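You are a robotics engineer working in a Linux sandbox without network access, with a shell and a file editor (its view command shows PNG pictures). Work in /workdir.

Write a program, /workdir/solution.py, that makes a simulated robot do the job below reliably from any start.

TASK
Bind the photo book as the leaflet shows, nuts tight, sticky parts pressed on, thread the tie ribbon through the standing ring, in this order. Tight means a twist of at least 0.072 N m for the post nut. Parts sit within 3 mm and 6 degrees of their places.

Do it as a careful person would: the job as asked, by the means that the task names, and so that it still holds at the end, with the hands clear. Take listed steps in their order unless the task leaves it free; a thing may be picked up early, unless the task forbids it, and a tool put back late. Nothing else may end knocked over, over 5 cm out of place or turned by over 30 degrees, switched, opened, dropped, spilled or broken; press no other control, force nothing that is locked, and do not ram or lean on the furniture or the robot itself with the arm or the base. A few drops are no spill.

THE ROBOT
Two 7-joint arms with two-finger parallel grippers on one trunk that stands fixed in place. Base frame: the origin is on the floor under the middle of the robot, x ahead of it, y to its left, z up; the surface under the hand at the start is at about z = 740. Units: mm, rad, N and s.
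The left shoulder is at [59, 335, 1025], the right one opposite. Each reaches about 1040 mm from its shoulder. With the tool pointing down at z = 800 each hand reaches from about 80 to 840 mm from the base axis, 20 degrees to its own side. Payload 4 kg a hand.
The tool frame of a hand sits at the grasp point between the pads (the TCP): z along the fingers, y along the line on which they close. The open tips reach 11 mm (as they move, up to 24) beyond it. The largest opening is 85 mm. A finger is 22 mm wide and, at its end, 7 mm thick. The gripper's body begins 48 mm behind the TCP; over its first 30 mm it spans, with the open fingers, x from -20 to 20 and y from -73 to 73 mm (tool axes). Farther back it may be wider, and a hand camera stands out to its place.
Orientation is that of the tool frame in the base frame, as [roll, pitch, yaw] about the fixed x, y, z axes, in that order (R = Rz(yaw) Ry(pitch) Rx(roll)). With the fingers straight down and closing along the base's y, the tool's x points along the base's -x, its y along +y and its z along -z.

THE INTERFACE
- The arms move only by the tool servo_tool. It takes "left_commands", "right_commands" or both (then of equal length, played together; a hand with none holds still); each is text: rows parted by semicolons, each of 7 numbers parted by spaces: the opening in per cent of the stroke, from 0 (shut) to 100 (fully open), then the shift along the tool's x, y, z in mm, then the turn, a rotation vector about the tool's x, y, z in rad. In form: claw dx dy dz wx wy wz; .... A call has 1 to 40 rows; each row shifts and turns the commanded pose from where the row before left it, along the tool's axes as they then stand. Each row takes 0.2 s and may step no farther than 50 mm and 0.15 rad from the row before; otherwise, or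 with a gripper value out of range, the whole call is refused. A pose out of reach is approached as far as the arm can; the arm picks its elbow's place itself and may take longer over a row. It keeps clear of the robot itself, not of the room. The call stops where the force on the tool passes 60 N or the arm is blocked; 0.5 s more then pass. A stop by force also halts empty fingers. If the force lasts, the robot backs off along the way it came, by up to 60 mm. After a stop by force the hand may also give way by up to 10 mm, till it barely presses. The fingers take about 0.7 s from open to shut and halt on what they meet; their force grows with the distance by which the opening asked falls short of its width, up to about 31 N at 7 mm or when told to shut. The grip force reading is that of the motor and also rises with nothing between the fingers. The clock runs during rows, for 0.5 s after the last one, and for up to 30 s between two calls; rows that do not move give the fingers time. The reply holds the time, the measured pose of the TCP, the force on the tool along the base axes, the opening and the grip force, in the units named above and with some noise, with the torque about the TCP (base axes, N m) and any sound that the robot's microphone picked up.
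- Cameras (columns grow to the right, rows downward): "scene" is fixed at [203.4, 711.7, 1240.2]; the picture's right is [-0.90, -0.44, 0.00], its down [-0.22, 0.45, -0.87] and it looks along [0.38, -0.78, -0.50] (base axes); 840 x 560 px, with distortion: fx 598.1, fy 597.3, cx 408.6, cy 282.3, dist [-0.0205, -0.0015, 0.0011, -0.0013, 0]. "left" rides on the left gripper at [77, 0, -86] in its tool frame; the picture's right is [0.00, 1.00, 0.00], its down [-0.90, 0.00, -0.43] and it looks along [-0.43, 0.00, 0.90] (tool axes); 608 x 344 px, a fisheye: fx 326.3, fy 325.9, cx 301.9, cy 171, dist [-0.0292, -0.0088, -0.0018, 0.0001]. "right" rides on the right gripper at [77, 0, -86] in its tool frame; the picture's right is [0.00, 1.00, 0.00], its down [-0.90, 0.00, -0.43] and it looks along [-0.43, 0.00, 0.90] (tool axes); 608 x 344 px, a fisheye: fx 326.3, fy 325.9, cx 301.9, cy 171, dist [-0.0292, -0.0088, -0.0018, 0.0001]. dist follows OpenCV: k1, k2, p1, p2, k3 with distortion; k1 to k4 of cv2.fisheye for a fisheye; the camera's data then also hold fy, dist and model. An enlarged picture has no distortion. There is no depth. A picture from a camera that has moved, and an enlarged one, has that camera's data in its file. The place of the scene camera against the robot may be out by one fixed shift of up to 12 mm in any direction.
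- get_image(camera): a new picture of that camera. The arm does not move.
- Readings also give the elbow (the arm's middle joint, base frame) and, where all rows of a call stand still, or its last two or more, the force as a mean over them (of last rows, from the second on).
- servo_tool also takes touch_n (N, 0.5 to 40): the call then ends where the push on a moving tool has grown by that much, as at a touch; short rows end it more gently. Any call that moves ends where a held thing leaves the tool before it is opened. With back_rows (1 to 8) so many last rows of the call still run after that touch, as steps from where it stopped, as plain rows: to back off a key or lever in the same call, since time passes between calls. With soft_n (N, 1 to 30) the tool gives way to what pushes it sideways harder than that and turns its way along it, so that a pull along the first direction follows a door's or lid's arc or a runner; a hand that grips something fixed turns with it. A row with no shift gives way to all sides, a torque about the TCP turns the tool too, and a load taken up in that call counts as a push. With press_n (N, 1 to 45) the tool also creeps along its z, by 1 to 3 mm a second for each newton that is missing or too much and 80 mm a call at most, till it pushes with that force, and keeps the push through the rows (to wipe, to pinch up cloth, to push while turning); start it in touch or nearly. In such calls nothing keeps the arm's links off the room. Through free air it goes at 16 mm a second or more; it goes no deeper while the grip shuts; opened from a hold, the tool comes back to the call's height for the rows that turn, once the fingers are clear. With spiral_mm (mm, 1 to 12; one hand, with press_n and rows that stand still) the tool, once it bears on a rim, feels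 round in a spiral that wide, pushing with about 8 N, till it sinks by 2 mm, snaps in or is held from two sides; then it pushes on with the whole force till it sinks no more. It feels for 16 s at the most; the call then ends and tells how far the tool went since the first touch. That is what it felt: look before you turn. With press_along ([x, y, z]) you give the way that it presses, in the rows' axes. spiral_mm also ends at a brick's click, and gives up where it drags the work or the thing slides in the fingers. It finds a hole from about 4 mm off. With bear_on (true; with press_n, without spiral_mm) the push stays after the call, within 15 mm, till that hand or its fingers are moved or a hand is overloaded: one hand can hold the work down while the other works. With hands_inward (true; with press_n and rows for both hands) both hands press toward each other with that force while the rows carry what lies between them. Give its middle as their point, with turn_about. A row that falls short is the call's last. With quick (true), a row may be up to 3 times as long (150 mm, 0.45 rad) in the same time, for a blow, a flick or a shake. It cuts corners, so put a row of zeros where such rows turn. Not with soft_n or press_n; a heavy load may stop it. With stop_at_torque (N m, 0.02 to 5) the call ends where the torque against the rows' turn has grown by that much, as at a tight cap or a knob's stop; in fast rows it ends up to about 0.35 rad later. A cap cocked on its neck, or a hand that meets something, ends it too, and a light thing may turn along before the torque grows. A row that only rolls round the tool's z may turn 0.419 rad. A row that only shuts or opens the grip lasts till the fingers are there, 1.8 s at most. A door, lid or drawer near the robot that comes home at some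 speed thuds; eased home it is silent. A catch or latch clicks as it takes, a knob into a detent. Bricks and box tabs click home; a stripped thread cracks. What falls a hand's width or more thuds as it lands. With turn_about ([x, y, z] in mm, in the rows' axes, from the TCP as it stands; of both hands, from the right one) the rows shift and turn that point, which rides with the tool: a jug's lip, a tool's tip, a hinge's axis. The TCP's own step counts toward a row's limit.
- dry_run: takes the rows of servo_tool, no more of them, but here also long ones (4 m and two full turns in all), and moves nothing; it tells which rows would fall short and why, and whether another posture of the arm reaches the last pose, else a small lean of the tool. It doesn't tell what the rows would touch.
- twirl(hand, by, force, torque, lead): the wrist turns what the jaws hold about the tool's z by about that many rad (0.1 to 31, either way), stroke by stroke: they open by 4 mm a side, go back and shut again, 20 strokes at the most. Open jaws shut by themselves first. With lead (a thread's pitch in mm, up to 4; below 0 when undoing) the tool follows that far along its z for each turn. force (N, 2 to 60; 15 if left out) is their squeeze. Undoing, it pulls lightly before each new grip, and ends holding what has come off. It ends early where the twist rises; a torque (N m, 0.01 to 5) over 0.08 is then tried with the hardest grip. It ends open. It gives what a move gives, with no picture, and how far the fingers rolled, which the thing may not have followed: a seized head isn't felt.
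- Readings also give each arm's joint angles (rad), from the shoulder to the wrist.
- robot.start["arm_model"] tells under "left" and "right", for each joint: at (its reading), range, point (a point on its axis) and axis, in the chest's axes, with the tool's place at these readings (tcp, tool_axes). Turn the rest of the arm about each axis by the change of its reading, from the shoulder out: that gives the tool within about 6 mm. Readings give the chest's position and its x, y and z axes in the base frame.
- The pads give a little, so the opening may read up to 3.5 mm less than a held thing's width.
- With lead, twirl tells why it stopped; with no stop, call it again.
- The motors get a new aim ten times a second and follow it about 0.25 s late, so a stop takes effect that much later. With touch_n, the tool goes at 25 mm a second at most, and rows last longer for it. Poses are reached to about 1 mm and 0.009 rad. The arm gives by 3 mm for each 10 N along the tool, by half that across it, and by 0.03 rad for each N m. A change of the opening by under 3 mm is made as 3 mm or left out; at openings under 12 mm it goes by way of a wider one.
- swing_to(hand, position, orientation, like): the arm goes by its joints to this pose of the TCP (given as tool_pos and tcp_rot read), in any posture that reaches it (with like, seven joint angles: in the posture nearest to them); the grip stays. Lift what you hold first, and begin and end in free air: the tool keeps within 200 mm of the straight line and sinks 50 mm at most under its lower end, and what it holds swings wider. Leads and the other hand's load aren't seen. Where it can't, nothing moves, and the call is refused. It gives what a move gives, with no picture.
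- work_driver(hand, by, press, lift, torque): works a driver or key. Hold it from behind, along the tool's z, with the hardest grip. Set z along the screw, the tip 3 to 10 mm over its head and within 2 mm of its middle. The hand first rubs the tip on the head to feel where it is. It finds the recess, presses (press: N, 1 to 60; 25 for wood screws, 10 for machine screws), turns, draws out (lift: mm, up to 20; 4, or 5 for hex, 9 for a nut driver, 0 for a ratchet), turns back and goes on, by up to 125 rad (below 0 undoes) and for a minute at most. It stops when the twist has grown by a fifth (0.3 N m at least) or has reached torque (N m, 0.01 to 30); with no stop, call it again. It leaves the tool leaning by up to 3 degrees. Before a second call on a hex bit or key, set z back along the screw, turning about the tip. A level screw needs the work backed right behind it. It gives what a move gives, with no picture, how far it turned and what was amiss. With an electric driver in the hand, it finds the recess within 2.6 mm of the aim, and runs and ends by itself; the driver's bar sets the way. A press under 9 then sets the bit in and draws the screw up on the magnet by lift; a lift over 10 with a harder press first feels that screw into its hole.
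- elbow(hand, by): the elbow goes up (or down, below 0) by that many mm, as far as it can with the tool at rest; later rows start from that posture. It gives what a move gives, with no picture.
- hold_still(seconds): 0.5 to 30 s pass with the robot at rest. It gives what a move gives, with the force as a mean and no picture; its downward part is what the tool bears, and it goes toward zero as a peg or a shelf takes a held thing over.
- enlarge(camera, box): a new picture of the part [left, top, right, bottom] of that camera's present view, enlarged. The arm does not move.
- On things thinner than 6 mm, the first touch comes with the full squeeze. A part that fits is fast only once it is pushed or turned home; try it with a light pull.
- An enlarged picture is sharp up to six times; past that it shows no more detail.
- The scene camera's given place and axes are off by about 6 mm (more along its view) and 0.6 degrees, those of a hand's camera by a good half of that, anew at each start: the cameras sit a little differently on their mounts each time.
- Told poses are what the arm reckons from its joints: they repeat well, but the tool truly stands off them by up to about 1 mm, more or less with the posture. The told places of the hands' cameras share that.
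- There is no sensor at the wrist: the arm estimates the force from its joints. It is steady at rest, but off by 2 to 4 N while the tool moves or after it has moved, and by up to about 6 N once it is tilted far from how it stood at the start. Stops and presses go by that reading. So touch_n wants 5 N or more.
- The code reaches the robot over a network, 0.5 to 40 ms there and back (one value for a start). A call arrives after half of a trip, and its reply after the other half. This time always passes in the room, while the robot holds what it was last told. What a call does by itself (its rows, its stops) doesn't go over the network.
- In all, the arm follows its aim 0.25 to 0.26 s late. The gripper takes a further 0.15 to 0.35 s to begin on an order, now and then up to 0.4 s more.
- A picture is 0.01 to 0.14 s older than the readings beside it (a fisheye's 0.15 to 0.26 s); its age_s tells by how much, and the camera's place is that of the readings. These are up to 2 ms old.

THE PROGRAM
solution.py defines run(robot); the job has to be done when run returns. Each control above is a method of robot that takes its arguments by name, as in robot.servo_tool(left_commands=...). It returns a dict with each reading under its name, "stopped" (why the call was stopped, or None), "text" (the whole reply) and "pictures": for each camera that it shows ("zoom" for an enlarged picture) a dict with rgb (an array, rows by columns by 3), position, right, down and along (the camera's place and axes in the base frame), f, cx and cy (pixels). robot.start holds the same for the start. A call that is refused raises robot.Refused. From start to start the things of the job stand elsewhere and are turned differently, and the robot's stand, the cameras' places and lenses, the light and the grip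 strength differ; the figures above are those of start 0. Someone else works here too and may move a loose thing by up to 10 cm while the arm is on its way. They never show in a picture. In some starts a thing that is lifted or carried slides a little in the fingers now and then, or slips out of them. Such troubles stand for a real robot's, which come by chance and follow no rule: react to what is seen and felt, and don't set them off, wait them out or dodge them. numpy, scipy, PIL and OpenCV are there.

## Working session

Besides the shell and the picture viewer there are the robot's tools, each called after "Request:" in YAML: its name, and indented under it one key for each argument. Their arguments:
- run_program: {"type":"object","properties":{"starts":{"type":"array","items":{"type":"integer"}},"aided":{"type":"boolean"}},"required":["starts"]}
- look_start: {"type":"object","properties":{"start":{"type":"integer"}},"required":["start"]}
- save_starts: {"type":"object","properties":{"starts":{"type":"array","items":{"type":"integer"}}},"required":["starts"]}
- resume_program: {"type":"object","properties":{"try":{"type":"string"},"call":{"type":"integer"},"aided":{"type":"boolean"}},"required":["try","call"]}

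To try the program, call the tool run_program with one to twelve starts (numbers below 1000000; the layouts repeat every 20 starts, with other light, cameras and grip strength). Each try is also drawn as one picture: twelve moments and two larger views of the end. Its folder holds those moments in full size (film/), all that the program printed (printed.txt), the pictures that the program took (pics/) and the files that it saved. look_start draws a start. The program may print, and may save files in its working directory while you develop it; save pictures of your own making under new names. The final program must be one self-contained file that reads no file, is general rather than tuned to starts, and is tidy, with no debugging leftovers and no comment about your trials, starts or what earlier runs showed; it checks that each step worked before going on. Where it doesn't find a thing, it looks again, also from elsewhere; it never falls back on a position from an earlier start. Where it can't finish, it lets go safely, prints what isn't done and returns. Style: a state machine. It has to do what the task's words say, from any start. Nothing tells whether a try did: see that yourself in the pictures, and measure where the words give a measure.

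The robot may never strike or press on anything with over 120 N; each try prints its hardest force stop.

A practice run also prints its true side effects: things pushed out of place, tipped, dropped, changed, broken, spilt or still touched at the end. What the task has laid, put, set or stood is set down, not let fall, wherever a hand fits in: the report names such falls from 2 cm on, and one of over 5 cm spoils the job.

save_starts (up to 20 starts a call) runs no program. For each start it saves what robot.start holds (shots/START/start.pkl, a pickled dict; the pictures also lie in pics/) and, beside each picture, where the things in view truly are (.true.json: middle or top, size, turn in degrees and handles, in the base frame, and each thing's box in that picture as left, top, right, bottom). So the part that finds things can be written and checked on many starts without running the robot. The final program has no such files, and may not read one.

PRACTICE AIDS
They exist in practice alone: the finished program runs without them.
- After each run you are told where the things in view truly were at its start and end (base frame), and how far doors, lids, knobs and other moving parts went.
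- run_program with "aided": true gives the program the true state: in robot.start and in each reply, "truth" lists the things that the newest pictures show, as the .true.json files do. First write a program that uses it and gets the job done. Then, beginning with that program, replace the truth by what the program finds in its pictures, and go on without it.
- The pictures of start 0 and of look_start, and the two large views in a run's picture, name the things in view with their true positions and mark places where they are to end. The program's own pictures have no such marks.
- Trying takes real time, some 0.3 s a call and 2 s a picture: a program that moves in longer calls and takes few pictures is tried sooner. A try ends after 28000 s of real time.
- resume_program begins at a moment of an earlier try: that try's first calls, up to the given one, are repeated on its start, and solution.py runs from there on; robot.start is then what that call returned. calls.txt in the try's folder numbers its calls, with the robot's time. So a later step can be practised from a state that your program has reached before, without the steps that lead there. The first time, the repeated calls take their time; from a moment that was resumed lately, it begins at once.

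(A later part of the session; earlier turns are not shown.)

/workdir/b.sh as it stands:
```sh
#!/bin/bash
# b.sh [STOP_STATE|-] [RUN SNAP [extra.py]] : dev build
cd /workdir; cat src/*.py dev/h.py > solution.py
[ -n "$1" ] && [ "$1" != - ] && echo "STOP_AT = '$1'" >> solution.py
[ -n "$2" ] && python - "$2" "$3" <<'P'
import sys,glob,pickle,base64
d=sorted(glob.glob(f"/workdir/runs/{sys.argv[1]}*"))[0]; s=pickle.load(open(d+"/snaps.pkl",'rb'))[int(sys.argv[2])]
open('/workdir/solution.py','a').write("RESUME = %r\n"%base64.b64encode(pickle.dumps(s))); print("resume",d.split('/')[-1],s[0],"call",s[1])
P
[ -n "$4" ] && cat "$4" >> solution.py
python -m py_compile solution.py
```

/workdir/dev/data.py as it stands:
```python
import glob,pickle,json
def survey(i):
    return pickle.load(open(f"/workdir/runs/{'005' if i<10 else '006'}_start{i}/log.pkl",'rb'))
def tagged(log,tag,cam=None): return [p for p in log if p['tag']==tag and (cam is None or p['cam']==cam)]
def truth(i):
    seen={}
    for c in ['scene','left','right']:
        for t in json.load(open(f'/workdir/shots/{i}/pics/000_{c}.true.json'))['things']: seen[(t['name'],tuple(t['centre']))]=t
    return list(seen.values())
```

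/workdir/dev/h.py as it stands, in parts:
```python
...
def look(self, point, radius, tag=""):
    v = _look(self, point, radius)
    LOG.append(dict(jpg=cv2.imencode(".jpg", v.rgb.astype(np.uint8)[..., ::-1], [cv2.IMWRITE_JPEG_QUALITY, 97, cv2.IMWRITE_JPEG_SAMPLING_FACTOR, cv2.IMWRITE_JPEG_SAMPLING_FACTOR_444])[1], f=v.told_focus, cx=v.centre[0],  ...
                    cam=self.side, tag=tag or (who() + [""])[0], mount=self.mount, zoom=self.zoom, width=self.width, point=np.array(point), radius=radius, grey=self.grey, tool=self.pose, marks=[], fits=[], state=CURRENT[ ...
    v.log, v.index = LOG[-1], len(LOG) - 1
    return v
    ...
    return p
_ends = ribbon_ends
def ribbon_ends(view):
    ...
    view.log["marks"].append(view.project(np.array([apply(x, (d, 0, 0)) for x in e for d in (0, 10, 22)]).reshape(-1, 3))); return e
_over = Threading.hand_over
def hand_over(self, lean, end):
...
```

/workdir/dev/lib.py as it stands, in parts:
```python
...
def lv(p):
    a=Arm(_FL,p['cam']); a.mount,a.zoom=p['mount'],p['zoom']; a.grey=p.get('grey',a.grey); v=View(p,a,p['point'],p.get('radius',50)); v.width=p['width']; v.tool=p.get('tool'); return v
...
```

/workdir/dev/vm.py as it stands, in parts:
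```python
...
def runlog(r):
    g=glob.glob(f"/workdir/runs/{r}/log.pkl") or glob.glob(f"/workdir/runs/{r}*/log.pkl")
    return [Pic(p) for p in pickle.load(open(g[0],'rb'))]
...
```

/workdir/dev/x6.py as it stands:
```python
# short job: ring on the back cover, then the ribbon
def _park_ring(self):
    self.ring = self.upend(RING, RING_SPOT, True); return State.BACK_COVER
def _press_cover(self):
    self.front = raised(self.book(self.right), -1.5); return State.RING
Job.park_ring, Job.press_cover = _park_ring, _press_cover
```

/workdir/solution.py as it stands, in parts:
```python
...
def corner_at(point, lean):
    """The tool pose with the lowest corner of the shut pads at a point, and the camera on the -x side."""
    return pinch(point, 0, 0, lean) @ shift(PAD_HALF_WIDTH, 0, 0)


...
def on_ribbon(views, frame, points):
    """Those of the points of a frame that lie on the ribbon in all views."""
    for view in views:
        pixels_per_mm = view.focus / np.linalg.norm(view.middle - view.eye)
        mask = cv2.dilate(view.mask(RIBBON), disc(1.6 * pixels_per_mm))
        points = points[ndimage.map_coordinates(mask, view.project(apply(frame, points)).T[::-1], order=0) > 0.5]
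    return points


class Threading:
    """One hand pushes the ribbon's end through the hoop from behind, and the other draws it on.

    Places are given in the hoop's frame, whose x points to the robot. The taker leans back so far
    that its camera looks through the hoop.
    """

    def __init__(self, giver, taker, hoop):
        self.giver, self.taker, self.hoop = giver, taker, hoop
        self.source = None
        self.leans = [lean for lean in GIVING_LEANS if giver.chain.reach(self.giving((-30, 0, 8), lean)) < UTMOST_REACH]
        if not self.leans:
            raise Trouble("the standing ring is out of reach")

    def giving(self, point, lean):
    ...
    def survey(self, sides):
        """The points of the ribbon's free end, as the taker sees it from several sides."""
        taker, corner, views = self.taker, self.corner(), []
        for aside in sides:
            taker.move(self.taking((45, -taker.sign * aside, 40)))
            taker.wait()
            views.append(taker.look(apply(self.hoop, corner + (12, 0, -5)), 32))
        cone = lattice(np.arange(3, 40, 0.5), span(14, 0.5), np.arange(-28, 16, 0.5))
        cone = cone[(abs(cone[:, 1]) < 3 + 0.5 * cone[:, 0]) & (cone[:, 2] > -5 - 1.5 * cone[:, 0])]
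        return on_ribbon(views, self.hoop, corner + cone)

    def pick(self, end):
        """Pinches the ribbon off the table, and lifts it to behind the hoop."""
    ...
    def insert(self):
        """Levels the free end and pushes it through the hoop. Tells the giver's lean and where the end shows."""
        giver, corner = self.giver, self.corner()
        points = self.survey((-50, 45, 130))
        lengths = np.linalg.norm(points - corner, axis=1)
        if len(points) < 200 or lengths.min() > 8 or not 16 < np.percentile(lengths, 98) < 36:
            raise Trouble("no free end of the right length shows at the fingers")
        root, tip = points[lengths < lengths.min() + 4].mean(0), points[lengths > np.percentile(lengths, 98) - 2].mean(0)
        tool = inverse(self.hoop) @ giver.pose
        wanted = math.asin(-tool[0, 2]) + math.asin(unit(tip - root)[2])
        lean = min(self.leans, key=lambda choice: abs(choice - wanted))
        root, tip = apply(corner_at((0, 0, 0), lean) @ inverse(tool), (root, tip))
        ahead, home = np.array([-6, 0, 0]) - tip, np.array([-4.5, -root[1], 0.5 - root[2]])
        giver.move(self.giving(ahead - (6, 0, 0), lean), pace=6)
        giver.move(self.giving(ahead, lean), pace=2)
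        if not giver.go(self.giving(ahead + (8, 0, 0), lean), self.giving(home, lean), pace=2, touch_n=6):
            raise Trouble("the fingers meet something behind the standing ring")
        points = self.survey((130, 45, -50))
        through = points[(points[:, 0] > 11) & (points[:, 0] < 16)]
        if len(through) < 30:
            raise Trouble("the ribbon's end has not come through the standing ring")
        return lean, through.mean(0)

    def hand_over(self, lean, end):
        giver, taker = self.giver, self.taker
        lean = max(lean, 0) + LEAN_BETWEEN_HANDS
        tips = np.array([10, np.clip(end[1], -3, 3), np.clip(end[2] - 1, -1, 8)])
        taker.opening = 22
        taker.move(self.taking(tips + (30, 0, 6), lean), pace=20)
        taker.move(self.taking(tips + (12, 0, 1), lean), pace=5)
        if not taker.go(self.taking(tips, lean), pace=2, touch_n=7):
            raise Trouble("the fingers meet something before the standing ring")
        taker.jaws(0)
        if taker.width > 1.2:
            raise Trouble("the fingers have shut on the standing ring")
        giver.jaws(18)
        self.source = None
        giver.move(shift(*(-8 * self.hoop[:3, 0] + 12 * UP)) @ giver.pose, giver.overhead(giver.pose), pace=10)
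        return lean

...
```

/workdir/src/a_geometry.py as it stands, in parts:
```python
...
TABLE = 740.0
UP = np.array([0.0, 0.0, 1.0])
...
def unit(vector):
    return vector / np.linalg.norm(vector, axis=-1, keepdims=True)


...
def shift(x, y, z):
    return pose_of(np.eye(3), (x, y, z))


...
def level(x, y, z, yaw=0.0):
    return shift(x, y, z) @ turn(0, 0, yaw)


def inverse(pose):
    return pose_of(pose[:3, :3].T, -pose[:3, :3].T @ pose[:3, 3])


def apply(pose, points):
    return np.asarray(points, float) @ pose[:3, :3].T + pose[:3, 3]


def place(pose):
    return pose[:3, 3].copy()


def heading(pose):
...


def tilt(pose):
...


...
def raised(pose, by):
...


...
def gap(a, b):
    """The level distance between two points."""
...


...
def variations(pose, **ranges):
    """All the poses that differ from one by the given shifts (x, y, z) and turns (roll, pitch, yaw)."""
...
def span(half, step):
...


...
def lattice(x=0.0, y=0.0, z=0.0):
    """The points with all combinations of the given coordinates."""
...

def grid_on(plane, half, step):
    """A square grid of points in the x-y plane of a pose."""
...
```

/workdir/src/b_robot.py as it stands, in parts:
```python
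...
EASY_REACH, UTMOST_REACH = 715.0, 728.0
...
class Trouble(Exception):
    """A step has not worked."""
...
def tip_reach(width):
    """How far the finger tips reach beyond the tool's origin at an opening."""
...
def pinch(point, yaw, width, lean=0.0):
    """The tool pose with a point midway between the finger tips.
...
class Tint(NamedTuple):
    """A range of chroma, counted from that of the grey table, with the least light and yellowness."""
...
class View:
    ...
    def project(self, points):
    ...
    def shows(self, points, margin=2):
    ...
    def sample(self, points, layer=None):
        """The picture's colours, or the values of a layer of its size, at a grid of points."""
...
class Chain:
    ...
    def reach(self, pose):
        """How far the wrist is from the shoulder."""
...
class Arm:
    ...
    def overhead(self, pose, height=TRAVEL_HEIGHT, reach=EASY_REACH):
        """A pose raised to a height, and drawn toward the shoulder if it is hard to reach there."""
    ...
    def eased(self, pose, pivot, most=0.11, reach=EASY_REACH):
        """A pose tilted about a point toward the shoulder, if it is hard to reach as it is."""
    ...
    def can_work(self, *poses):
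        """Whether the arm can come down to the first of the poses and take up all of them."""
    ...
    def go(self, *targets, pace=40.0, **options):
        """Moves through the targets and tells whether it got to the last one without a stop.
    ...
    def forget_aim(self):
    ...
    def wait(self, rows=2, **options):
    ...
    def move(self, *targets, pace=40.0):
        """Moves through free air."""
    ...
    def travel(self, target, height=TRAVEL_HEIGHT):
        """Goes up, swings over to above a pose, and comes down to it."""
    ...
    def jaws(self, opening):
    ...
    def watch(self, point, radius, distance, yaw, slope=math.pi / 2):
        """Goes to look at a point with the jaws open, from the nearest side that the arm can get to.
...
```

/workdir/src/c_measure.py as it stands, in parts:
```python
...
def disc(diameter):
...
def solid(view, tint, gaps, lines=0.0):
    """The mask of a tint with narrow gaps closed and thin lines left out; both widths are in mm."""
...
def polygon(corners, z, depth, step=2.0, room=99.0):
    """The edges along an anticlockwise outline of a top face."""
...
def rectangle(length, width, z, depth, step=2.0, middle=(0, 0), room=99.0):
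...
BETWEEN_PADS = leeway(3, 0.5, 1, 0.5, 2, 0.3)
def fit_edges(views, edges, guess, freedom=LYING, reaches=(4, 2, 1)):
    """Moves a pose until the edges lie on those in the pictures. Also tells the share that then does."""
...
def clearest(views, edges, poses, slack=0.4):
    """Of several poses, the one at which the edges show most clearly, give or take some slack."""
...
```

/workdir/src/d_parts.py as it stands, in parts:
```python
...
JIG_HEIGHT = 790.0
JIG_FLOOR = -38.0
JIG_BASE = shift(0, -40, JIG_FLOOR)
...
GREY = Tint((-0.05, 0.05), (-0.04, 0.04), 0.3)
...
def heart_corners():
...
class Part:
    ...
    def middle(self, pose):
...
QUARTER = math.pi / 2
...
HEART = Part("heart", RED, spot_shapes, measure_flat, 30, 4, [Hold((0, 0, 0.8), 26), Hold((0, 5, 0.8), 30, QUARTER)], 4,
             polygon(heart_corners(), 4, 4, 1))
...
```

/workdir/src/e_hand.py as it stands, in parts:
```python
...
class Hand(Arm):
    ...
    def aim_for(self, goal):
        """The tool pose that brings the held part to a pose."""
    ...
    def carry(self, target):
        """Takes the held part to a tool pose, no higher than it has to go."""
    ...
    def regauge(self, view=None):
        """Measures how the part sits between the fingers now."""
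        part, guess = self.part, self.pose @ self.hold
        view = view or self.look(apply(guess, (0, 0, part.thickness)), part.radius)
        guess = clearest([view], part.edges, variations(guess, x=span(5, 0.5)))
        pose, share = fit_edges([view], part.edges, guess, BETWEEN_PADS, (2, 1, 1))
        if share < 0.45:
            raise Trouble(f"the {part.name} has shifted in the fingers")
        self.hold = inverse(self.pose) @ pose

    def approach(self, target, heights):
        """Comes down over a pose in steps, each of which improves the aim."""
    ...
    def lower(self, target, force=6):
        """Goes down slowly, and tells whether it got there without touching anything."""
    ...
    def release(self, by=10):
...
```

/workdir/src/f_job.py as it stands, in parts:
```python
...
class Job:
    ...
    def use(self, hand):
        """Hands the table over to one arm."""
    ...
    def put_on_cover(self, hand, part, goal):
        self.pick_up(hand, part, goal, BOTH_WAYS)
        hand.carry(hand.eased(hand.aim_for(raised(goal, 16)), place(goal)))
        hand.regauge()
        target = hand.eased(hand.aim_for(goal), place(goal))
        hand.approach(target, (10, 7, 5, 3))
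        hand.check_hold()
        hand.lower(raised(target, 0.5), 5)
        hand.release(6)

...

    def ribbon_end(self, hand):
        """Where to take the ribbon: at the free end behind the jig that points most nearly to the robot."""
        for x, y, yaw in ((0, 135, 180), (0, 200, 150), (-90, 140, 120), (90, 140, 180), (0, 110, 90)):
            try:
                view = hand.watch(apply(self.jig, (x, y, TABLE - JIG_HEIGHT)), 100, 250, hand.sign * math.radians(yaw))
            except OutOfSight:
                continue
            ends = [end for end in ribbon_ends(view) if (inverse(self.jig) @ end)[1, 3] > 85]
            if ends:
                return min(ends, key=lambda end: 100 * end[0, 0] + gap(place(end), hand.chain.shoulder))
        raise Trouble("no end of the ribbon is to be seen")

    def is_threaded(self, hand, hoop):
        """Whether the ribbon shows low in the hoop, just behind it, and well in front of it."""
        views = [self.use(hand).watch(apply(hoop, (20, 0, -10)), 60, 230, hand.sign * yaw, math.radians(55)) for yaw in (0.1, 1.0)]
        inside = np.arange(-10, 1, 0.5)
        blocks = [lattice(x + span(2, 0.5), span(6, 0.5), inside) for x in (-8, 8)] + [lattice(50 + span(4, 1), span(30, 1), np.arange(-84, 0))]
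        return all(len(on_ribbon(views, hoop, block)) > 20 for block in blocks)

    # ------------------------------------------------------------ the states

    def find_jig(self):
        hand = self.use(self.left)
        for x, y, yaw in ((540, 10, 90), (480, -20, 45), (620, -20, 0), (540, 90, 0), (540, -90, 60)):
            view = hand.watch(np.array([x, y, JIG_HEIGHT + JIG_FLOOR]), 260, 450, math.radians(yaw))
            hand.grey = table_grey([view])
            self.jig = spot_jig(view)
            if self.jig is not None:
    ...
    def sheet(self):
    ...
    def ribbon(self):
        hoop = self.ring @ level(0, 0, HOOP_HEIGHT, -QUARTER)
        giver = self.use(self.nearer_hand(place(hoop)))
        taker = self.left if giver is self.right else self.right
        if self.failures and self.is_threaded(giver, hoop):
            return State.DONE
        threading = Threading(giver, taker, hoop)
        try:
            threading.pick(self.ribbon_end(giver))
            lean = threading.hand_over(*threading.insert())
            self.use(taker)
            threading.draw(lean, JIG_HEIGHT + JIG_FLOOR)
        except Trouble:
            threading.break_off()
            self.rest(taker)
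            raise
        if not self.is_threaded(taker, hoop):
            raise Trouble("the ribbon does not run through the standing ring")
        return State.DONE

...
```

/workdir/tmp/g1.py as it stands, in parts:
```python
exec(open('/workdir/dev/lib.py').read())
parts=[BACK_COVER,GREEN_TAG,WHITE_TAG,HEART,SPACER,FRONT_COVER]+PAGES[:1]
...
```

```bash
cd /workdir && sed -n 140,150p src/c_measure.py | cut -c1-170; sed -n 185,219p src/c_measure.py | cut -c1-170; grep -n "BETWEEN_PADS =" src/*.py; sed -n 228,245p src/d_parts.py | cut -c1-170;  awk '/HEART call/{f=1} f' runs/043_start4/out.txt | grep -E "fit|jaws" | cut -c1-170 | head -6;  for s in 1 5 18; do awk '/HEART call/{f=1} f' runs/043_start$s/out.txt | grep -E "regauge|off" | cut -c1-170 | head -4; done; cat > tmp/g2.py <<'E'
exec(open('/workdir/dev/lib.py').read())
for r in ('043_start4','043_start5','043_start1','043_start18'):
  L=runlog(r)
  for i,p in enumerate(L):
    if p['state']=='HEART' and p['tag']=='regauge':
        v=lv(p); g=p['fits'][0][0]; out=[]
        for z in (4,3,2.5,2):
            E=polygon(heart_corners(),z,z,1)
            g2=clearest([v],E,variations(g,x=span(5,.5))); b,sb=fit_edges([v],E,g2,BETWEEN_PADS,(2,1,1))
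            out.append('z%.1f %.2f dx %.1f dz %.1f'%(z,sb,(inverse(g)@b)[0,3],(inverse(g)@b)[2,3]))
        print(r,i,' | '.join(out))
E
python tmp/g2.py
```

```text
# An edge is a row of: a point, the way to search across it, its own direction, the depth of the
# side face below it, and how far it lies from other edges that could be mistaken for it.

def edge_rows(points, across, along, depth=0.0, room=99.0):
    count = len(points)
    return np.c_[points, np.broadcast_to(across, (count, 3)), np.broadcast_to(along, (count, 3)),
                 np.broadcast_to(depth, count), np.broadcast_to(room, count)]


    if callable(edges):
        edges = edges(apply(inverse(pose), view.eye))
    points, across = apply(pose, edges[:, :3]), edges[:, 3:6] @ pose[:3, :3].T
    sight = view.eye - points
    side_seen = edges[:, 9] * (sight * across).sum(1) / np.maximum(sight @ pose[:3, 2], 1)
    usable = (view.shows(points + reach * across) & view.shows(points - reach * across)
              & (side_seen < 0.4) & (reach <= edges[:, 10]))
    if not usable.any():
        return np.zeros((0, 8))
    edges, points, across = edges[usable], points[usable], across[usable]
    along, offsets = edges[:, 6:9] @ pose[:3, :3].T, np.linspace(-reach, reach, 41)
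    lines = points[:, None] + offsets[None, :, None] * across[:, None]
    colours = sum(view.sample(lines + k * along[:, None]) for k in (-0.25, 0, 0.25)) / 3
    blur = max(1.0, np.linalg.norm(sight, axis=1).mean() / view.focus / (offsets[1] - offsets[0]))
    slopes = ndimage.gaussian_filter1d(colours, blur, axis=1, order=1, mode="nearest") * blur
    strength = np.linalg.norm(slopes - 0.5 * slopes.mean(2, keepdims=True), axis=2)
    strength *= 100 / (colours[:, :3].mean((1, 2))[:, None] + 30)
    crossed = np.cumsum(np.maximum(strength - 0.6, 0), 1) / blur
    found, contrast = peaks(strength, offsets, np.exp(-0.5 * (offsets / reach) ** 2 - crossed / 12))
    normals = unit(np.cross(points + found[:, None] * across - view.eye, along))
    local = normals @ pose[:3, :3]
    return np.c_[local, np.cross(edges[:, :3], local), ((view.eye - points) * normals).sum(1), contrast]


def leeway(x, y, z, roll, pitch, yaw):
    """How far a guessed pose may be off, in mm and degrees along its own axes."""
    return np.maximum([x, y, z, *np.radians([roll, pitch, yaw])], 1e-6)


LYING = leeway(10, 10, 0, 0, 0, 20)
LYING_AT_ANY_HEIGHT = leeway(10, 10, 5, 0, 0, 20)
ANY_WAY = leeway(10, 10, 5, 10, 10, 20)
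BETWEEN_PADS = leeway(3, 0.5, 1, 0.5, 2, 0.3)


src/c_measure.py:217:BETWEEN_PADS = leeway(3, 0.5, 1, 0.5, 2, 0.3)
    ways = np.array([way for way in ways if apply(way, HOOP)[:, 2].min() > TABLE - 2] or ways)
    return clearest(views, HOOP_EDGES, ways, 1.0) if share > 0.5 else None


def confirm(part, view, pose):
    """The pose of a measured part as one more view shows it, or None if it is no longer there."""
    if part.tint is BRASS:
        misses = outline_misses(view, distance_outside(view, BRASS), part.body, pose[None])
        return pose if np.mean(abs(misses) < 1.2) > 0.3 else None
    pose, share = fit_edges([view], part.edges, pose, LYING, (3, 2, 1, 1))
    return pose if share > 0.45 else None


def measure_posts(view, book, posts, lowest):
    """The pose of the book, going by what shows of its posts above a height, or None."""
    edges = post_edges(posts, lowest)
    pose = clearest([view], edges, variations(book, x=span(4, 0.4), y=span(4, 0.4)))
    pose, share = fit_edges([view], edges, pose, leeway(3, 3, 0, 0, 0, len(posts) - 1), (1.2, 1.2, 1.2))
    fit [127] measure_laid/in_place 0.77 [583.4 -44.1 818.2] rpy [  0.1  -0.3 -90.4] | moved [-0.1 -0.5 -0. ] rpy [ 0.1 -0.3 -0.2]
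    fit [128] inspect/find 0.97 [ 405.2 -314.2  753.5] rpy [  0.  -0. -88.] | moved [0.  0.3 1.5] rpy [ 0.  -0.   1.3]
    fit [129] confirm/take 0.98 [ 405.3 -314.9  753.5] rpy [  0.   -0.  -88.5] | moved [0.7 0.1 0. ] rpy [ 0.  -0.  -0.4]
    jaws right t 1782.8 [ 405.3 -314.7  777.9] F [-0.2, 0.5, 0.2] w 25.6 g 18.8
    fit [130] regauge/put_on_cover 0.18 [582.6 -30.7 836.4] rpy [ -0.   -0.1 -90.2] | moved [-2.  -0.4 -0.3] rpy [ 0. -0.  0.]
    jaws right t 1799.9 [ 405.7 -314.6  777.5] F [-0.1, -0.5, 1.0] w 35.6 g 0.1
    off [-1.1  0.7 -0.1] rpy [-0.1 -0.4  0.9]
    fit [131] regauge/put_on_cover 0.86 [535.7 -33.9 836.2] rpy [  0.   -0.1 -89.5] | moved [-0.  -0.7 -0.2] rpy [ 0.  -0.1 -0. ]
    off [-0.4  0.5 -0.5] rpy [-0.  -0.   0.1]
    off [-0.1  0.4 -0.7] rpy [-0.  -0.   0.2]
    off [ 0.3 -1.   0.2] rpy [ 0.1 -0.3 -0.3]
    fit [123] regauge/put_on_cover 0.26 [634.2 -80.2 837.1] rpy [  0.4  -0.4 -89.6] | moved [-3.6 -0.4 -0.5] rpy [ 0.  -0.4  0. ]
    fit [130] regauge/put_on_cover 0.23 [633.7 -79.5 836.8] rpy [ -0.    0.1 -89.9] | moved [-4.1 -0.3 -0.6] rpy [0.  0.1 0. ]
    fit [137] regauge/put_on_cover 0.67 [634.4 -83.8 837.4] rpy [  0.4   0.3 -89.8] | moved [-0.1  0.  -0.2] rpy [ 0.1  0.2 -0. ]
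043_start4 130 z4.0 0.45 dx 0.7 dz -0.3 | z3.0 0.39 dx 1.4 dz -0.2 | z2.5 0.51 dx 1.8 dz 0.0 | z2.0 0.55 dx 2.2 dz 0.0
043_start4 137 z4.0 0.67 dx 0.1 dz -0.0 | z3.0 0.39 dx -1.1 dz -0.3 | z2.5 0.45 dx -0.5 dz -0.4 | z2.0 0.51 dx 1.6 dz 0.2
043_start4 144 z4.0 0.53 dx 1.2 dz -0.1 | z3.0 0.59 dx 2.0 dz -0.0 | z2.5 0.51 dx 2.3 dz 0.0 | z2.0 0.53 dx 2.8 dz 0.1
043_start4 151 z4.0 0.25 dx -0.6 dz -0.3 | z3.0 0.31 dx 0.3 dz -0.3 | z2.5 0.51 dx 2.0 dz 0.1 | z2.0 0.34 dx 1.8 dz -0.2
043_start4 158 z4.0 0.31 dx -1.4 dz -0.3 | z3.0 0.27 dx -0.6 dz -0.3 | z2.5 0.32 dx -0.1 dz -0.4 | z2.0 0.26 dx 0.7 dz -0.3
043_start5 123 z4.0 0.47 dx 0.1 dz -0.1 | z3.0 0.47 dx 0.8 dz 0.1 | z2.5 0.36 dx 1.2 dz 0.2 | z2.0 0.27 dx 0.7 dz 0.0
043_start5 130 z4.0 0.57 dx 0.2 dz -0.4 | z3.0 0.47 dx 1.1 dz -0.3 | z2.5 0.68 dx 1.4 dz -0.3 | z2.0 0.60 dx 1.8 dz -0.2
043_start5 137 z4.0 0.63 dx -0.1 dz -0.2 | z3.0 0.32 dx -0.0 dz -0.2 | z2.5 0.34 dx 0.4 dz -0.1 | z2.0 0.36 dx 0.7 dz -0.1
043_start1 131 z4.0 0.73 dx -0.1 dz -0.2 | z3.0 0.67 dx 0.7 dz -0.1 | z2.5 0.72 dx 0.9 dz 0.0 | z2.0 0.75 dx 1.3 dz 0.1
```

```bash
cd /workdir && head -14 src/a_geometry.py; grep -n "JIG_BASE\b\|^JIG_\|^TABLE\|^GREY\|^WOOD" src/*.py | cut -c1-200 | head; grep -n "^def grid_on" -A6 src/*.py; grep -n "^def gap" -A4 src/*.py;  grep -n "^def solid" -A8 src/*.py
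```

```text
"""Binds the photo book as its leaflet shows and threads the tie ribbon through the standing ring.

Lengths are in mm, angles in rad and forces in N. A pose is a 4 x 4 matrix in the base frame.
"""
import dataclasses
import enum
import functools
import itertools
import math
from typing import Callable, NamedTuple

import cv2
import numpy as np
from scipy import ndimage, optimize
src/a_geometry.py:17:TABLE = 740.0
src/d_parts.py:8:JIG_HEIGHT = 790.0
src/d_parts.py:9:JIG_FLOOR = -38.0
src/d_parts.py:10:JIG_BASE = shift(0, -40, JIG_FLOOR)
src/d_parts.py:16:GREY = Tint((-0.05, 0.05), (-0.04, 0.04), 0.3)
src/d_parts.py:17:WOOD = Tint((0.05, 0.7), (-0.46, -0.11))
src/d_parts.py:54:JIG_EDGES = rectangle(190, 210, JIG_FLOOR - 1, 11, 4, (0, -40))
src/d_parts.py:113:            return level(*middle, JIG_HEIGHT + JIG_FLOOR, wrap(yaw + math.pi / 2, math.pi) - math.pi / 2) @ inverse(JIG_BASE)
src/f_job.py:187:        view = hand.look_down(place(self.jig @ JIG_BASE), 150, 300)
src/a_geometry.py:121:def grid_on(plane, half, step):
src/a_geometry.py-122-    """A square grid of points in the x-y plane of a pose."""
src/a_geometry.py-123-    ticks = span(half, step)
src/a_geometry.py-124-    return apply(plane, lattice(ticks, ticks)).reshape(len(ticks), len(ticks), 3)
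src/a_geometry.py-125-
src/a_geometry.py-126-
src/a_geometry.py:87:def gap(a, b):
src/a_geometry.py-88-    """The level distance between two points."""
src/a_geometry.py-89-    return math.hypot(a[0] - b[0], a[1] - b[1])
src/a_geometry.py-90-
src/a_geometry.py-91-
src/c_measure.py:24:def solid(view, tint, gaps, lines=0.0):
src/c_measure.py-25-    """The mask of a tint with narrow gaps closed and thin lines left out; both widths are in mm."""
src/c_measure.py-26-    pixels_per_mm = view.focus / np.linalg.norm(view.middle - view.eye)
src/c_measure.py-27-    closed = cv2.morphologyEx(view.mask(tint), cv2.MORPH_CLOSE, disc(gaps * pixels_per_mm))
src/c_measure.py-28-    return cv2.morphologyEx(closed, cv2.MORPH_OPEN, disc(lines * pixels_per_mm))
src/c_measure.py-29-
src/c_measure.py-30-
src/c_measure.py-31-def patches(view, mask, z, least, most=math.inf):
src/c_measure.py-32-    """The connected parts of a mask whose area lies between two bounds, as one point per square mm."""
```

```bash
cd /workdir && cp -r src src_bak_046 && cat > src/e_ribbon.py <<'E'
# ---------------------------------------------------------------- the ribbon

RIBBON = Tint((-0.3, 0.06), (-9.0, -0.3))
FREE_END = 27.0
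PAD_HALF_WIDTH = 11.0
RAMP_LENGTH = 35.0
PINCHING_LEANS = np.radians(np.arange(2, 25))
GIVING_LEANS = np.radians(np.arange(-12, 11))
LEAN_BETWEEN_HANDS = math.radians(42)


def corner_at(point, lean):
    """The tool pose with the lowest corner of the shut pads at a point, and the camera on the -x side."""
    return pinch(point, 0, 0, lean) @ shift(PAD_HALF_WIDTH, 0, 0)


def off_base(jig, points):
    """How far points lie outside the outline of the jig's base."""
    return (abs(apply(inverse(jig @ JIG_BASE), points)[..., :2]) - np.array(JIG_SIZE) / 2).max(-1)


def ribbon_grips(view, jig, free_length):
    """Where a ribbon that lies on the table, or runs up onto the jig's base, can be pinched.

    Returns the places near a clear end, with x pointing to it, and those on any straight stretch.
    """
    grid = grid_on(level(*view.middle[:2], TABLE), 1.1 * view.radius, 0.7)
    grid[..., 2] += (JIG_HEIGHT + JIG_FLOOR - TABLE) * np.clip(1 - off_base(jig, grid) / RAMP_LENGTH, 0, 1) ** 2
    points = grid[view.sample(grid, solid(view, RIBBON, 1, 1.5)) > 0.5]
    if len(points) < 100:
        return [], []
    tree = spatial.cKDTree(points)
    paths = csgraph.dijkstra(tree.sparse_distance_matrix(tree, 1.7).tocsr(), indices=range(0, len(points), 4), limit=free_length + 14)

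    def grip_at(point, way):
        grip = level(*point[:2], TABLE, math.atan2(way[1], way[0]))
        soles = apply(grip, lattice(np.arange(-22.5, 3, 3), span(15, 5)))
        return [grip] if off_base(jig, soles).min() > 1.5 and view.share(GREY, soles) + view.share(RIBBON, soles) > 0.6 else []

    ends, stretches = [], []
    lopsided = np.array([np.linalg.norm(point - points[path < 10].mean(0)) for point, path in zip(points[::4], paths)])
    for index in np.argsort(-lopsided):
        point, path = points[4 * index], paths[index]
        close = points[path < 10]
        if lopsided[index] < 0.5 and 100 < len(close) < 240 and index % 3 == 0:
            way = np.linalg.svd(close - close.mean(0), full_matrices=False)[2][0]
            stretches += grip_at(point, way * np.sign(-way @ jig[:3, 1]))
        if lopsided[index] < 3.8 or not 45 < len(close) < 130 or not view.shows(3 * point - 2 * close.mean(0)):
            continue
        before, held, behind = (points[abs(path - free_length - further) < 1.5] for further in (-6, 0, 12))
        if min(map(len, (before, held, behind))) < 10 or np.ptp(behind, axis=0).max() > 9:
            continue
        for grip in grip_at(held.mean(0), before.mean(0) - behind.mean(0)):
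            x, y, _ = apply(inverse(grip), points).T
            strays = np.sum((abs(x + PAD_HALF_WIDTH) < PAD_HALF_WIDTH) & (abs(abs(y) - 10) < 3.5))
            if strays < 20 and all(gap(place(grip), place(end)) > 10 for end in ends):
                ends.append(grip)
    return ends, stretches


def on_ribbon(views, frame, points):
    """Those of the points of a frame that lie on the ribbon in all views."""
    for view in views:
        pixels_per_mm = view.focus / np.linalg.norm(view.middle - view.eye)
        mask = cv2.dilate(view.mask(RIBBON), disc(1.6 * pixels_per_mm))
        points = points[ndimage.map_coordinates(mask, view.project(apply(frame, points)).T[::-1], order=0) > 0.5]
    return points


class Threading:
    """One hand pushes the ribbon's end through the hoop from behind, and the other draws it on.

    A pinch on the flat table holds poorly, so the end is first laid over the edge of the jig's base,
    where it rises off the table like a ramp. Places near the hoop are given in its frame, whose x
    points to the robot. The taker leans back so far that its camera looks through the hoop.
    """

    def __init__(self, giver, taker, jig, hoop):
        self.giver, self.taker, self.jig, self.hoop = giver, taker, jig, hoop
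        self.ramp = jig @ JIG_BASE @ level(0, JIG_SIZE[1] / 2 + 10, TABLE - JIG_HEIGHT - JIG_FLOOR, -QUARTER)
        self.leans = [lean for lean in GIVING_LEANS if giver.chain.reach(self.giving((-30, 0, 8), lean)) < UTMOST_REACH]
        if not self.leans:
            raise Trouble("the standing ring is out of reach")

    def giving(self, point, lean):
        return self.hoop @ corner_at(point, lean)

    def taking(self, point, lean=math.radians(45)):
        return self.hoop @ pinch(point, math.pi, 0, -lean)

    def corner(self):
        return apply(inverse(self.hoop) @ self.giver.pose, (-PAD_HALF_WIDTH, 0, tip_reach(0)))

    def pinching(self, grip):
        """The giver's most upright pose for a grip on the table, or None."""
        poses = (grip @ corner_at((0, 0, 0), lean) for lean in PINCHING_LEANS)
        pose = next((pose for pose in poses if self.giver.chain.reach(raised(pose, 30)) < UTMOST_REACH - 2), None)
        return pose if pose is not None and self.giver.can_work(pose) else None

    def pinch_up(self, target):
        giver = self.giver
        giver.opening = 15
        giver.travel(raised(target, 30))
        giver.approach(target, (20, 16))
        if not giver.go(raised(target, 4), pace=3, touch_n=7) or giver.lower(raised(target, -8), 5):
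            raise Trouble("the fingers do not come down on the table at the ribbon")
        giver.wait(4, press_n=12)
        giver.opening = 0
        giver.wait(8, press_n=12)
        giver.forget_aim()
        giver.go(raised(target, 30), pace=6)

    def lay_down(self, target, height):
        giver = self.giver
        giver.move(raised(target, 32), pace=8)
        giver.go(raised(target, height), pace=4, touch_n=7)
        giver.release(16)

    def fetch(self):
        """Gets a firm hold near an end of the ribbon, after moving it about as often as that takes."""
        giver, local = self.giver, inverse(self.ramp)
        for count in range(12):
            further, (ahead, yaw) = (0, 3, -3)[count % 3], ((-45, 180), (-45, 160), (-70, 200), (-110, 180))[count % 4]
            view = giver.watch(apply(self.ramp, (ahead, 0, 0)), 100, 250, giver.sign * math.radians(yaw))
            ends, stretches = ribbon_grips(view, self.jig, FREE_END)
            ends = [end for end in ends if abs(heading(local @ end)) < 1.7 and abs((local @ end)[1, 3]) < 55 and self.pinching(end) is not None]
            if ends:
                end = min(ends, key=lambda grip: gap(place(grip), place(self.ramp)) + 40 * abs(heading(local @ grip)))
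                x, y, _ = place(local @ end)
                if abs(x) < 6 and abs(heading(local @ end)) < 0.45:
                    return self.pinch_up(self.pinching(end))
                self.pinch_up(self.pinching(end @ shift(-further, 0, 0)))
                self.lay_down(self.pinching(self.ramp @ shift(-further, np.clip(y, -20, 20), 0)), 13)
                continue
            stretches = [grip for grip in stretches if abs(heading(local @ grip)) < 1.2 and abs((local @ grip)[1, 3]) < 55]
            if stretches:
                grip = max(stretches, key=lambda pose: (local @ pose)[0, 3]) @ shift(-3 - further, 0, 0)
                x, y, _ = place(local @ grip)
                goals = (self.pinching(self.ramp @ shift(x - back, 0.5 * y, 0)) for back in range(70, 10, -10))
                target, goal = self.pinching(grip), next((pose for pose in goals if pose is not None), None)
                if target is not None and goal is not None:
                    self.pinch_up(target)
                    self.lay_down(goal, 4)
        raise Trouble("no end of the ribbon can be got hold of")

    def bring(self):
        """Lifts the end to behind the hoop, and brings the taker up from its own side."""
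        giver, taker = self.giver, self.taker
        behind = self.giving((-48, 0, 12), min(self.leans, key=lambda lean: abs(lean - 0.1)))
        giver.move(giver.overhead(giver.pose, behind[2, 3], UTMOST_REACH), giver.overhead(behind, 0, UTMOST_REACH), pace=12)
        taker.opening = 0
        taker.travel(self.taking((60, -taker.sign * 190, 55)))

    def survey(self, sides):
        """The points of the ribbon's free end, as the taker sees it from several sides."""
        taker, corner, views = self.taker, self.corner(), []
        for aside in sides:
            taker.move(self.taking((45, -taker.sign * aside, 40)))
            taker.wait()
            views.append(taker.look(apply(self.hoop, corner + (14, 0, 0)), 34))
        cone = lattice(np.arange(3, 42, 0.5), span(16, 0.5), np.arange(-28, 26, 0.5))
        cone = cone[(abs(cone[:, 1]) < 3 + 0.5 * cone[:, 0]) & (cone[:, 2] > -2 - 1.5 * cone[:, 0]) & (cone[:, 2] < 10 + cone[:, 0])]
        return on_ribbon(views, self.hoop, corner + cone)

    def insert(self):
        """Levels the free end and pushes it through the hoop. Tells the giver's lean and where the end shows."""
        giver, corner = self.giver, self.corner()
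        points = self.survey((130, 45, -50))
        lengths = np.linalg.norm(points - corner, axis=1)
        if len(points) < 200 or lengths.min() > 11 or not 18 < np.percentile(lengths, 98) < 40:
            raise Trouble("no free end of the right length shows at the fingers")
        root, tip = points[points[:, 0] < points[:, 0].min() + 3].mean(0), points[lengths > np.percentile(lengths, 98) - 2].mean(0)
        tool = inverse(self.hoop) @ giver.pose
        wanted = math.asin(-tool[0, 2]) + math.asin(unit(tip - root)[2])
        lean = min(self.leans, key=lambda choice: abs(choice - wanted))
        root, tip = apply(corner_at((0, 0, 0), lean) @ inverse(tool), (root, tip))
        ahead = np.array([-6, 0, 0]) - tip
        home = np.array([-3.2 - (9 + root[2]) * max(lean, 0), -root[1], max(0.5 - root[2], -6)])
        giver.move(self.giving(ahead - (6, 0, 0), lean), pace=6)
        giver.move(self.giving(ahead, lean), pace=2)
        if not giver.go(self.giving(ahead + (8, 0, 0), lean), self.giving(home, lean), pace=2, touch_n=6):
            raise Trouble("the fingers meet something behind the standing ring")
        points = self.survey((-50, 130, 45))
        through = points[(points[:, 0] > 12) & (points[:, 0] < 17)]
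        if len(through) < 30 or abs(through[:, 1].mean()) > 7:
            raise Trouble("the ribbon's end has not come through the standing ring")
        return lean, through.mean(0)

    def hand_over(self, lean, end):
        giver, taker = self.giver, self.taker
        lean = max(lean, 0) + LEAN_BETWEEN_HANDS
        tips = np.array([2.5 + PAD_HALF_WIDTH * math.cos(lean), np.clip(end[1], -3, 3), np.clip(end[2] - 2.5, -1.5, 6)])
        taker.opening = 22
        taker.move(self.taking(tips + (30, 0, 6), lean), pace=20)
        taker.move(self.taking(tips + (14, 0, 1), lean), pace=5)
        if not taker.go(self.taking(tips, lean), pace=2, touch_n=7):
            raise Trouble("the fingers meet something before the standing ring")
        taker.jaws(0)
        if taker.width > 1.2:
            raise Trouble("the fingers have shut on the standing ring")
        giver.jaws(18)
        giver.move(shift(*(-8 * self.hoop[:3, 0] + 12 * UP)) @ giver.pose, giver.overhead(giver.pose), pace=10)
        return lean

    def draw(self, lean):
        """Draws about half of the ribbon through, and lays its end down on the jig's base."""
        taker, depth = self.taker, JIG_HEIGHT + JIG_FLOOR - self.hoop[2, 3]
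        taker.move(self.taking((45, 0, 3), lean), pace=4)
        taker.move(self.taking((90, 0, 0), lean / 2), self.taking((125, 0, -15), 0), self.taking((118, 0, depth + 5), 0), pace=6)
        taker.release(16)

    def break_off(self):
        """Takes the taker away from the hoop, and has the giver lay down what it holds there."""
        giver, taker = self.giver, self.taker
        if gap(place(taker.pose), place(self.hoop)) < 180:
            taker.jaws(22)
            taker.go(shift(*(35 * self.hoop[:3, 0] + 25 * UP)) @ taker.pose, pace=8)
        if giver.opening == 0 and giver.pose[2, 3] > self.hoop[2, 3]:
            giver.go(shift(*((-45 - self.corner()[0]) * self.hoop[:3, 0])) @ giver.pose, pace=5)
            target = self.pinching(self.ramp)
            giver.go(giver.overhead(target, giver.pose[2, 3], UTMOST_REACH), pace=10)
            self.lay_down(target, 13)


E
python - <<'E'
import re
def sub(f,a,b):
    s=open(f).read(); assert a in s,(f,a); open(f,'w').write(s.replace(a,b))
sub('src/a_geometry.py','from scipy import ndimage, optimize\n','from scipy import ndimage, optimize, spatial\nfrom scipy.sparse import csgraph\n')
sub('src/d_parts.py','JIG_BASE = shift(0, -40, JIG_FLOOR)\n','JIG_BASE = shift(0, -40, JIG_FLOOR)\nJIG_SIZE = (190, 210)\n')
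sub('src/d_parts.py','rectangle(190, 210, JIG_FLOOR','rectangle(*JIG_SIZE, JIG_FLOOR')
sub('src/e_hand.py','''        guess = clearest([view], part.edges, variations(guess, x=span(5, 0.5)))
        pose, share = fit_edges([view], part.edges, guess, BETWEEN_PADS, (2, 1, 1))
''','''        slid = clearest([view], part.edges, variations(guess, x=span(6, 0.5)))
        fits = [fit_edges([view], part.edges, start, BETWEEN_PADS, (2, 1, 1)) for start in (guess, slid)]
        pose, share = fits[1] if fits[1][1] > fits[0][1] + 0.15 else fits[0]
''')
sub('src/f_job.py','''        hand.carry(hand.eased(hand.aim_for(raised(goal, 16)), place(goal)))
        hand.regauge()
''','''        hand.carry(hand.eased(hand.aim_for(raised(goal, 16)), place(goal)))
        if part is not HEART:
            hand.regauge()
''')
s=open('src/f_job.py').read()
a=s.index('    def ribbon_end(self, hand):'); b=s.index('    # ------------------------------------------------------------ the states')
s=s[:a]+'''    def is_threaded(self, hand, hoop):
        """Whether the ribbon shows low on both sides of the hoop, and well in front of it."""
        views = [self.use(hand).watch(apply(hoop, (20, 0, -15)), 65, 230, hand.sign * yaw, math.radians(55)) for yaw in (0.1, 1.0)]
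        blocks = [lattice(x + span(2.5, 0.5), span(8, 0.5), np.arange(-14, -5, 0.5)) for x in (-17, 17)]
        blocks.append(lattice(48 + span(6, 1), span(30, 1), np.arange(-84, 0)))
        return all(len(on_ribbon(views, hoop, block)) > 20 for block in blocks)

'''+s[b:]
s=s.replace('''        threading = Threading(giver, taker, hoop)
        try:
            threading.pick(self.ribbon_end(giver))
''','''        threading = Threading(giver, taker, self.jig, hoop)
        try:
            threading.fetch()
            threading.bring()
''').replace('threading.draw(lean, JIG_HEIGHT + JIG_FLOOR)','threading.draw(lean)')
open('src/f_job.py','w').write(s)
s=open('dev/h.py').read()
a=s.index('_ends = ribbon_ends'); b=s.index('_over = Threading')
s=s[:a]+'''_grips = ribbon_grips
def ribbon_grips(view, jig, n):
    t = time.time(); e, st = _grips(view, jig, n); print("    ends", view.index, [(place(inverse(jig) @ x)[:2].round(), round(np.degrees(heading(inverse(jig) @ x)) + 90)) for x in e], len(st), "%.1fs" % (time.time() - t))
    view.log["marks"].append(view.project(np.array([apply(x, (d, 0, 0)) for x in e for d in range(-22, 1, 2)] + [place(x) for x in st[::5]]).reshape(-1, 3))); view.log["jig"] = jig; return e, st
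_pup = Threading.pinch_up
def pinch_up(self, target):
    print("    pinch", place(inverse(self.jig) @ target @ shift(-11, 0, 24))[:2].round(), "lean %.0f" % (180 - np.degrees(tilt(target)))); return _pup(self, target)
Threading.pinch_up = pinch_up
_draw = Threading.draw
def draw(self, lean):
    self.taker.look(place(self.hoop), 30, "taken"); return _draw(self, lean)
Threading.draw = draw
'''+s[b:]
open('dev/h.py','w').write(s)
E
cat > tmp/r2.py <<'E'
exec(open('/workdir/dev/lib.py').read())
ims=[];lab=[]
for r,jig,ids in (('046_start1',(535,-45),(37,49,55,57)),('046_start3',(585,56),(48,52)),('046_start12',(485,-44),(46,58)),('046_start8',(685,55),(61,)),('046_start2',(685,-46),(52,)),('048_start14',(485,-95),(5,)),('048_start12',(485,-44),(10,))):
    L=runlog(r); J=level(*jig,790,-math.pi/2)
    for i in ids:
        v=lv(L[i]); t=time.time(); e,st=ribbon_grips(v,J,27); print(r,i,[(place(inverse(J)@x)[:2].round(),round(np.degrees(heading(inverse(J)@x))+90)) for x in e],len(st),'%.1f'%(time.time()-t))
        ims.append(draw(v,[([apply(x,(d,0,0)) for x in e for d in range(-22,1,2)],(255,0,0)),([place(x) for x in st],(0,0,255))])); lab.append(f'{r} {i}')
sheet(ims,'/workdir/tmp/a.png',6,300,lab)
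E
python tmp/r2.py
```

```text
046_start1 37 [(array([ 15., 121.]), -1), (array([-17., 132.]), 0)] 29 0.2
046_start1 49 [(array([-16., 132.]), 0)] 37 0.2
046_start1 55 [(array([-5., 83.]), -5)] 29 0.2
046_start1 57 [(array([-6., 80.]), -16)] 20 0.1
046_start3 48 [(array([ 17., 122.]), -4)] 33 0.1
046_start3 52 [(array([ 17., 123.]), -5)] 24 0.2
046_start12 46 [(array([-15., 133.]), 2)] 33 0.2
046_start12 58 [(array([-16., 130.]), 3)] 33 0.2
046_start8 61 [(array([-16., 132.]), -1), (array([ 16., 122.]), 0)] 34 0.2
046_start2 52 [(array([-16., 132.]), 0), (array([ 17., 110.]), 5)] 32 0.2
048_start14 5 [(array([-17., 163.]), 180), (array([  9., 163.]), 179)] 14 0.1
048_start12 10 [(array([ 13., 162.]), 177), (array([ 10., 123.]), -6), (array([-21., 162.]), 178), (array([-21., 131.]), 7)] 21 0.1
```

View /workdir/tmp/a.png

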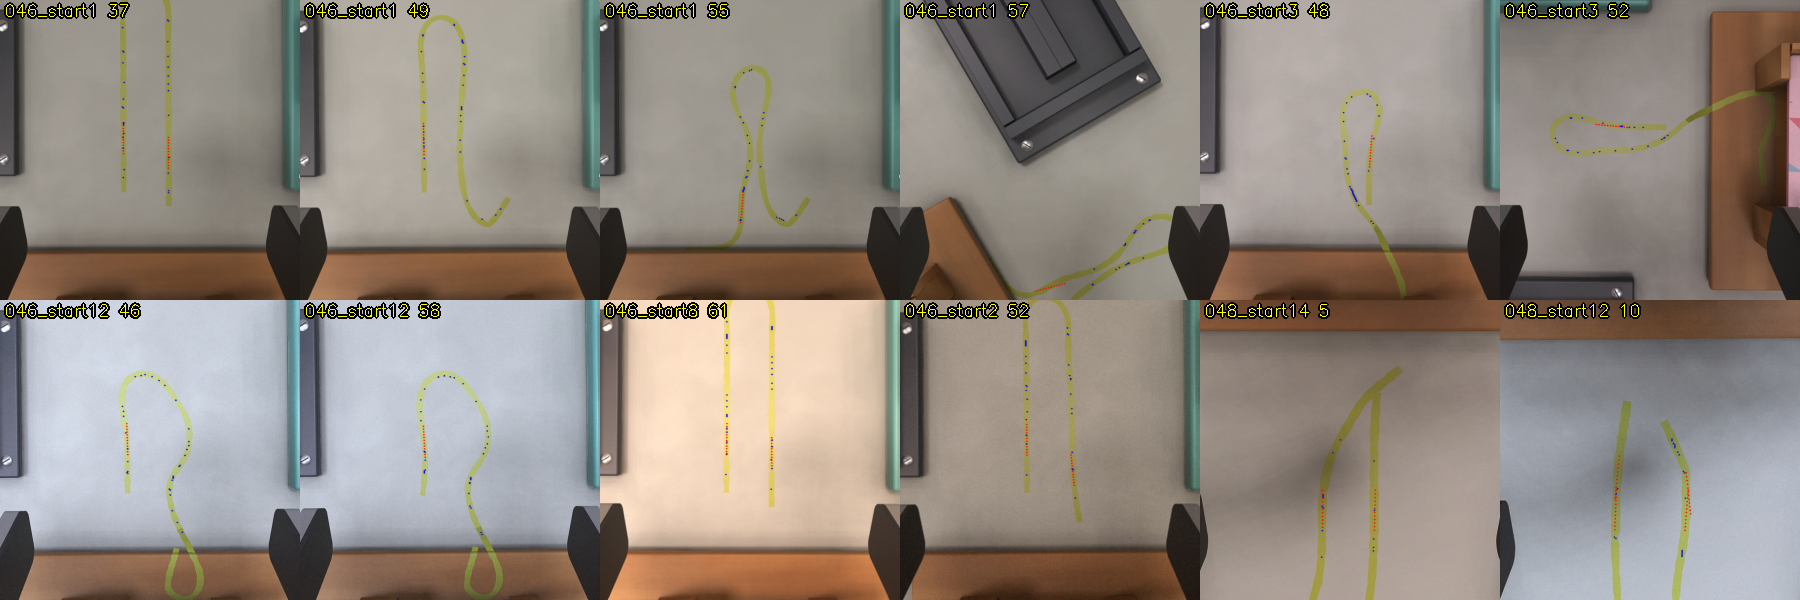

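```bash
cd /workdir && python - <<'E'
def sub(f,a,b):
    s=open(f).read(); assert a in s,(f,a); open(f,'w').write(s.replace(a,b))
sub('src/e_ribbon.py','''        if lopsided[index] < 3.8 or not 45 < len(close) < 130 or not view.shows(3 * point - 2 * close.mean(0)):
            continue
''','''        beyond = 3 * point - 2 * close.mean(0)
        if lopsided[index] < 3.8 or not 45 < len(close) < 130 or not view.shows(beyond) or gap(beyond, view.middle) > 1.1 * view.radius:
            continue
''')
E
./b.sh - "" "" dev/x6.py
```

```text
(no output)
```

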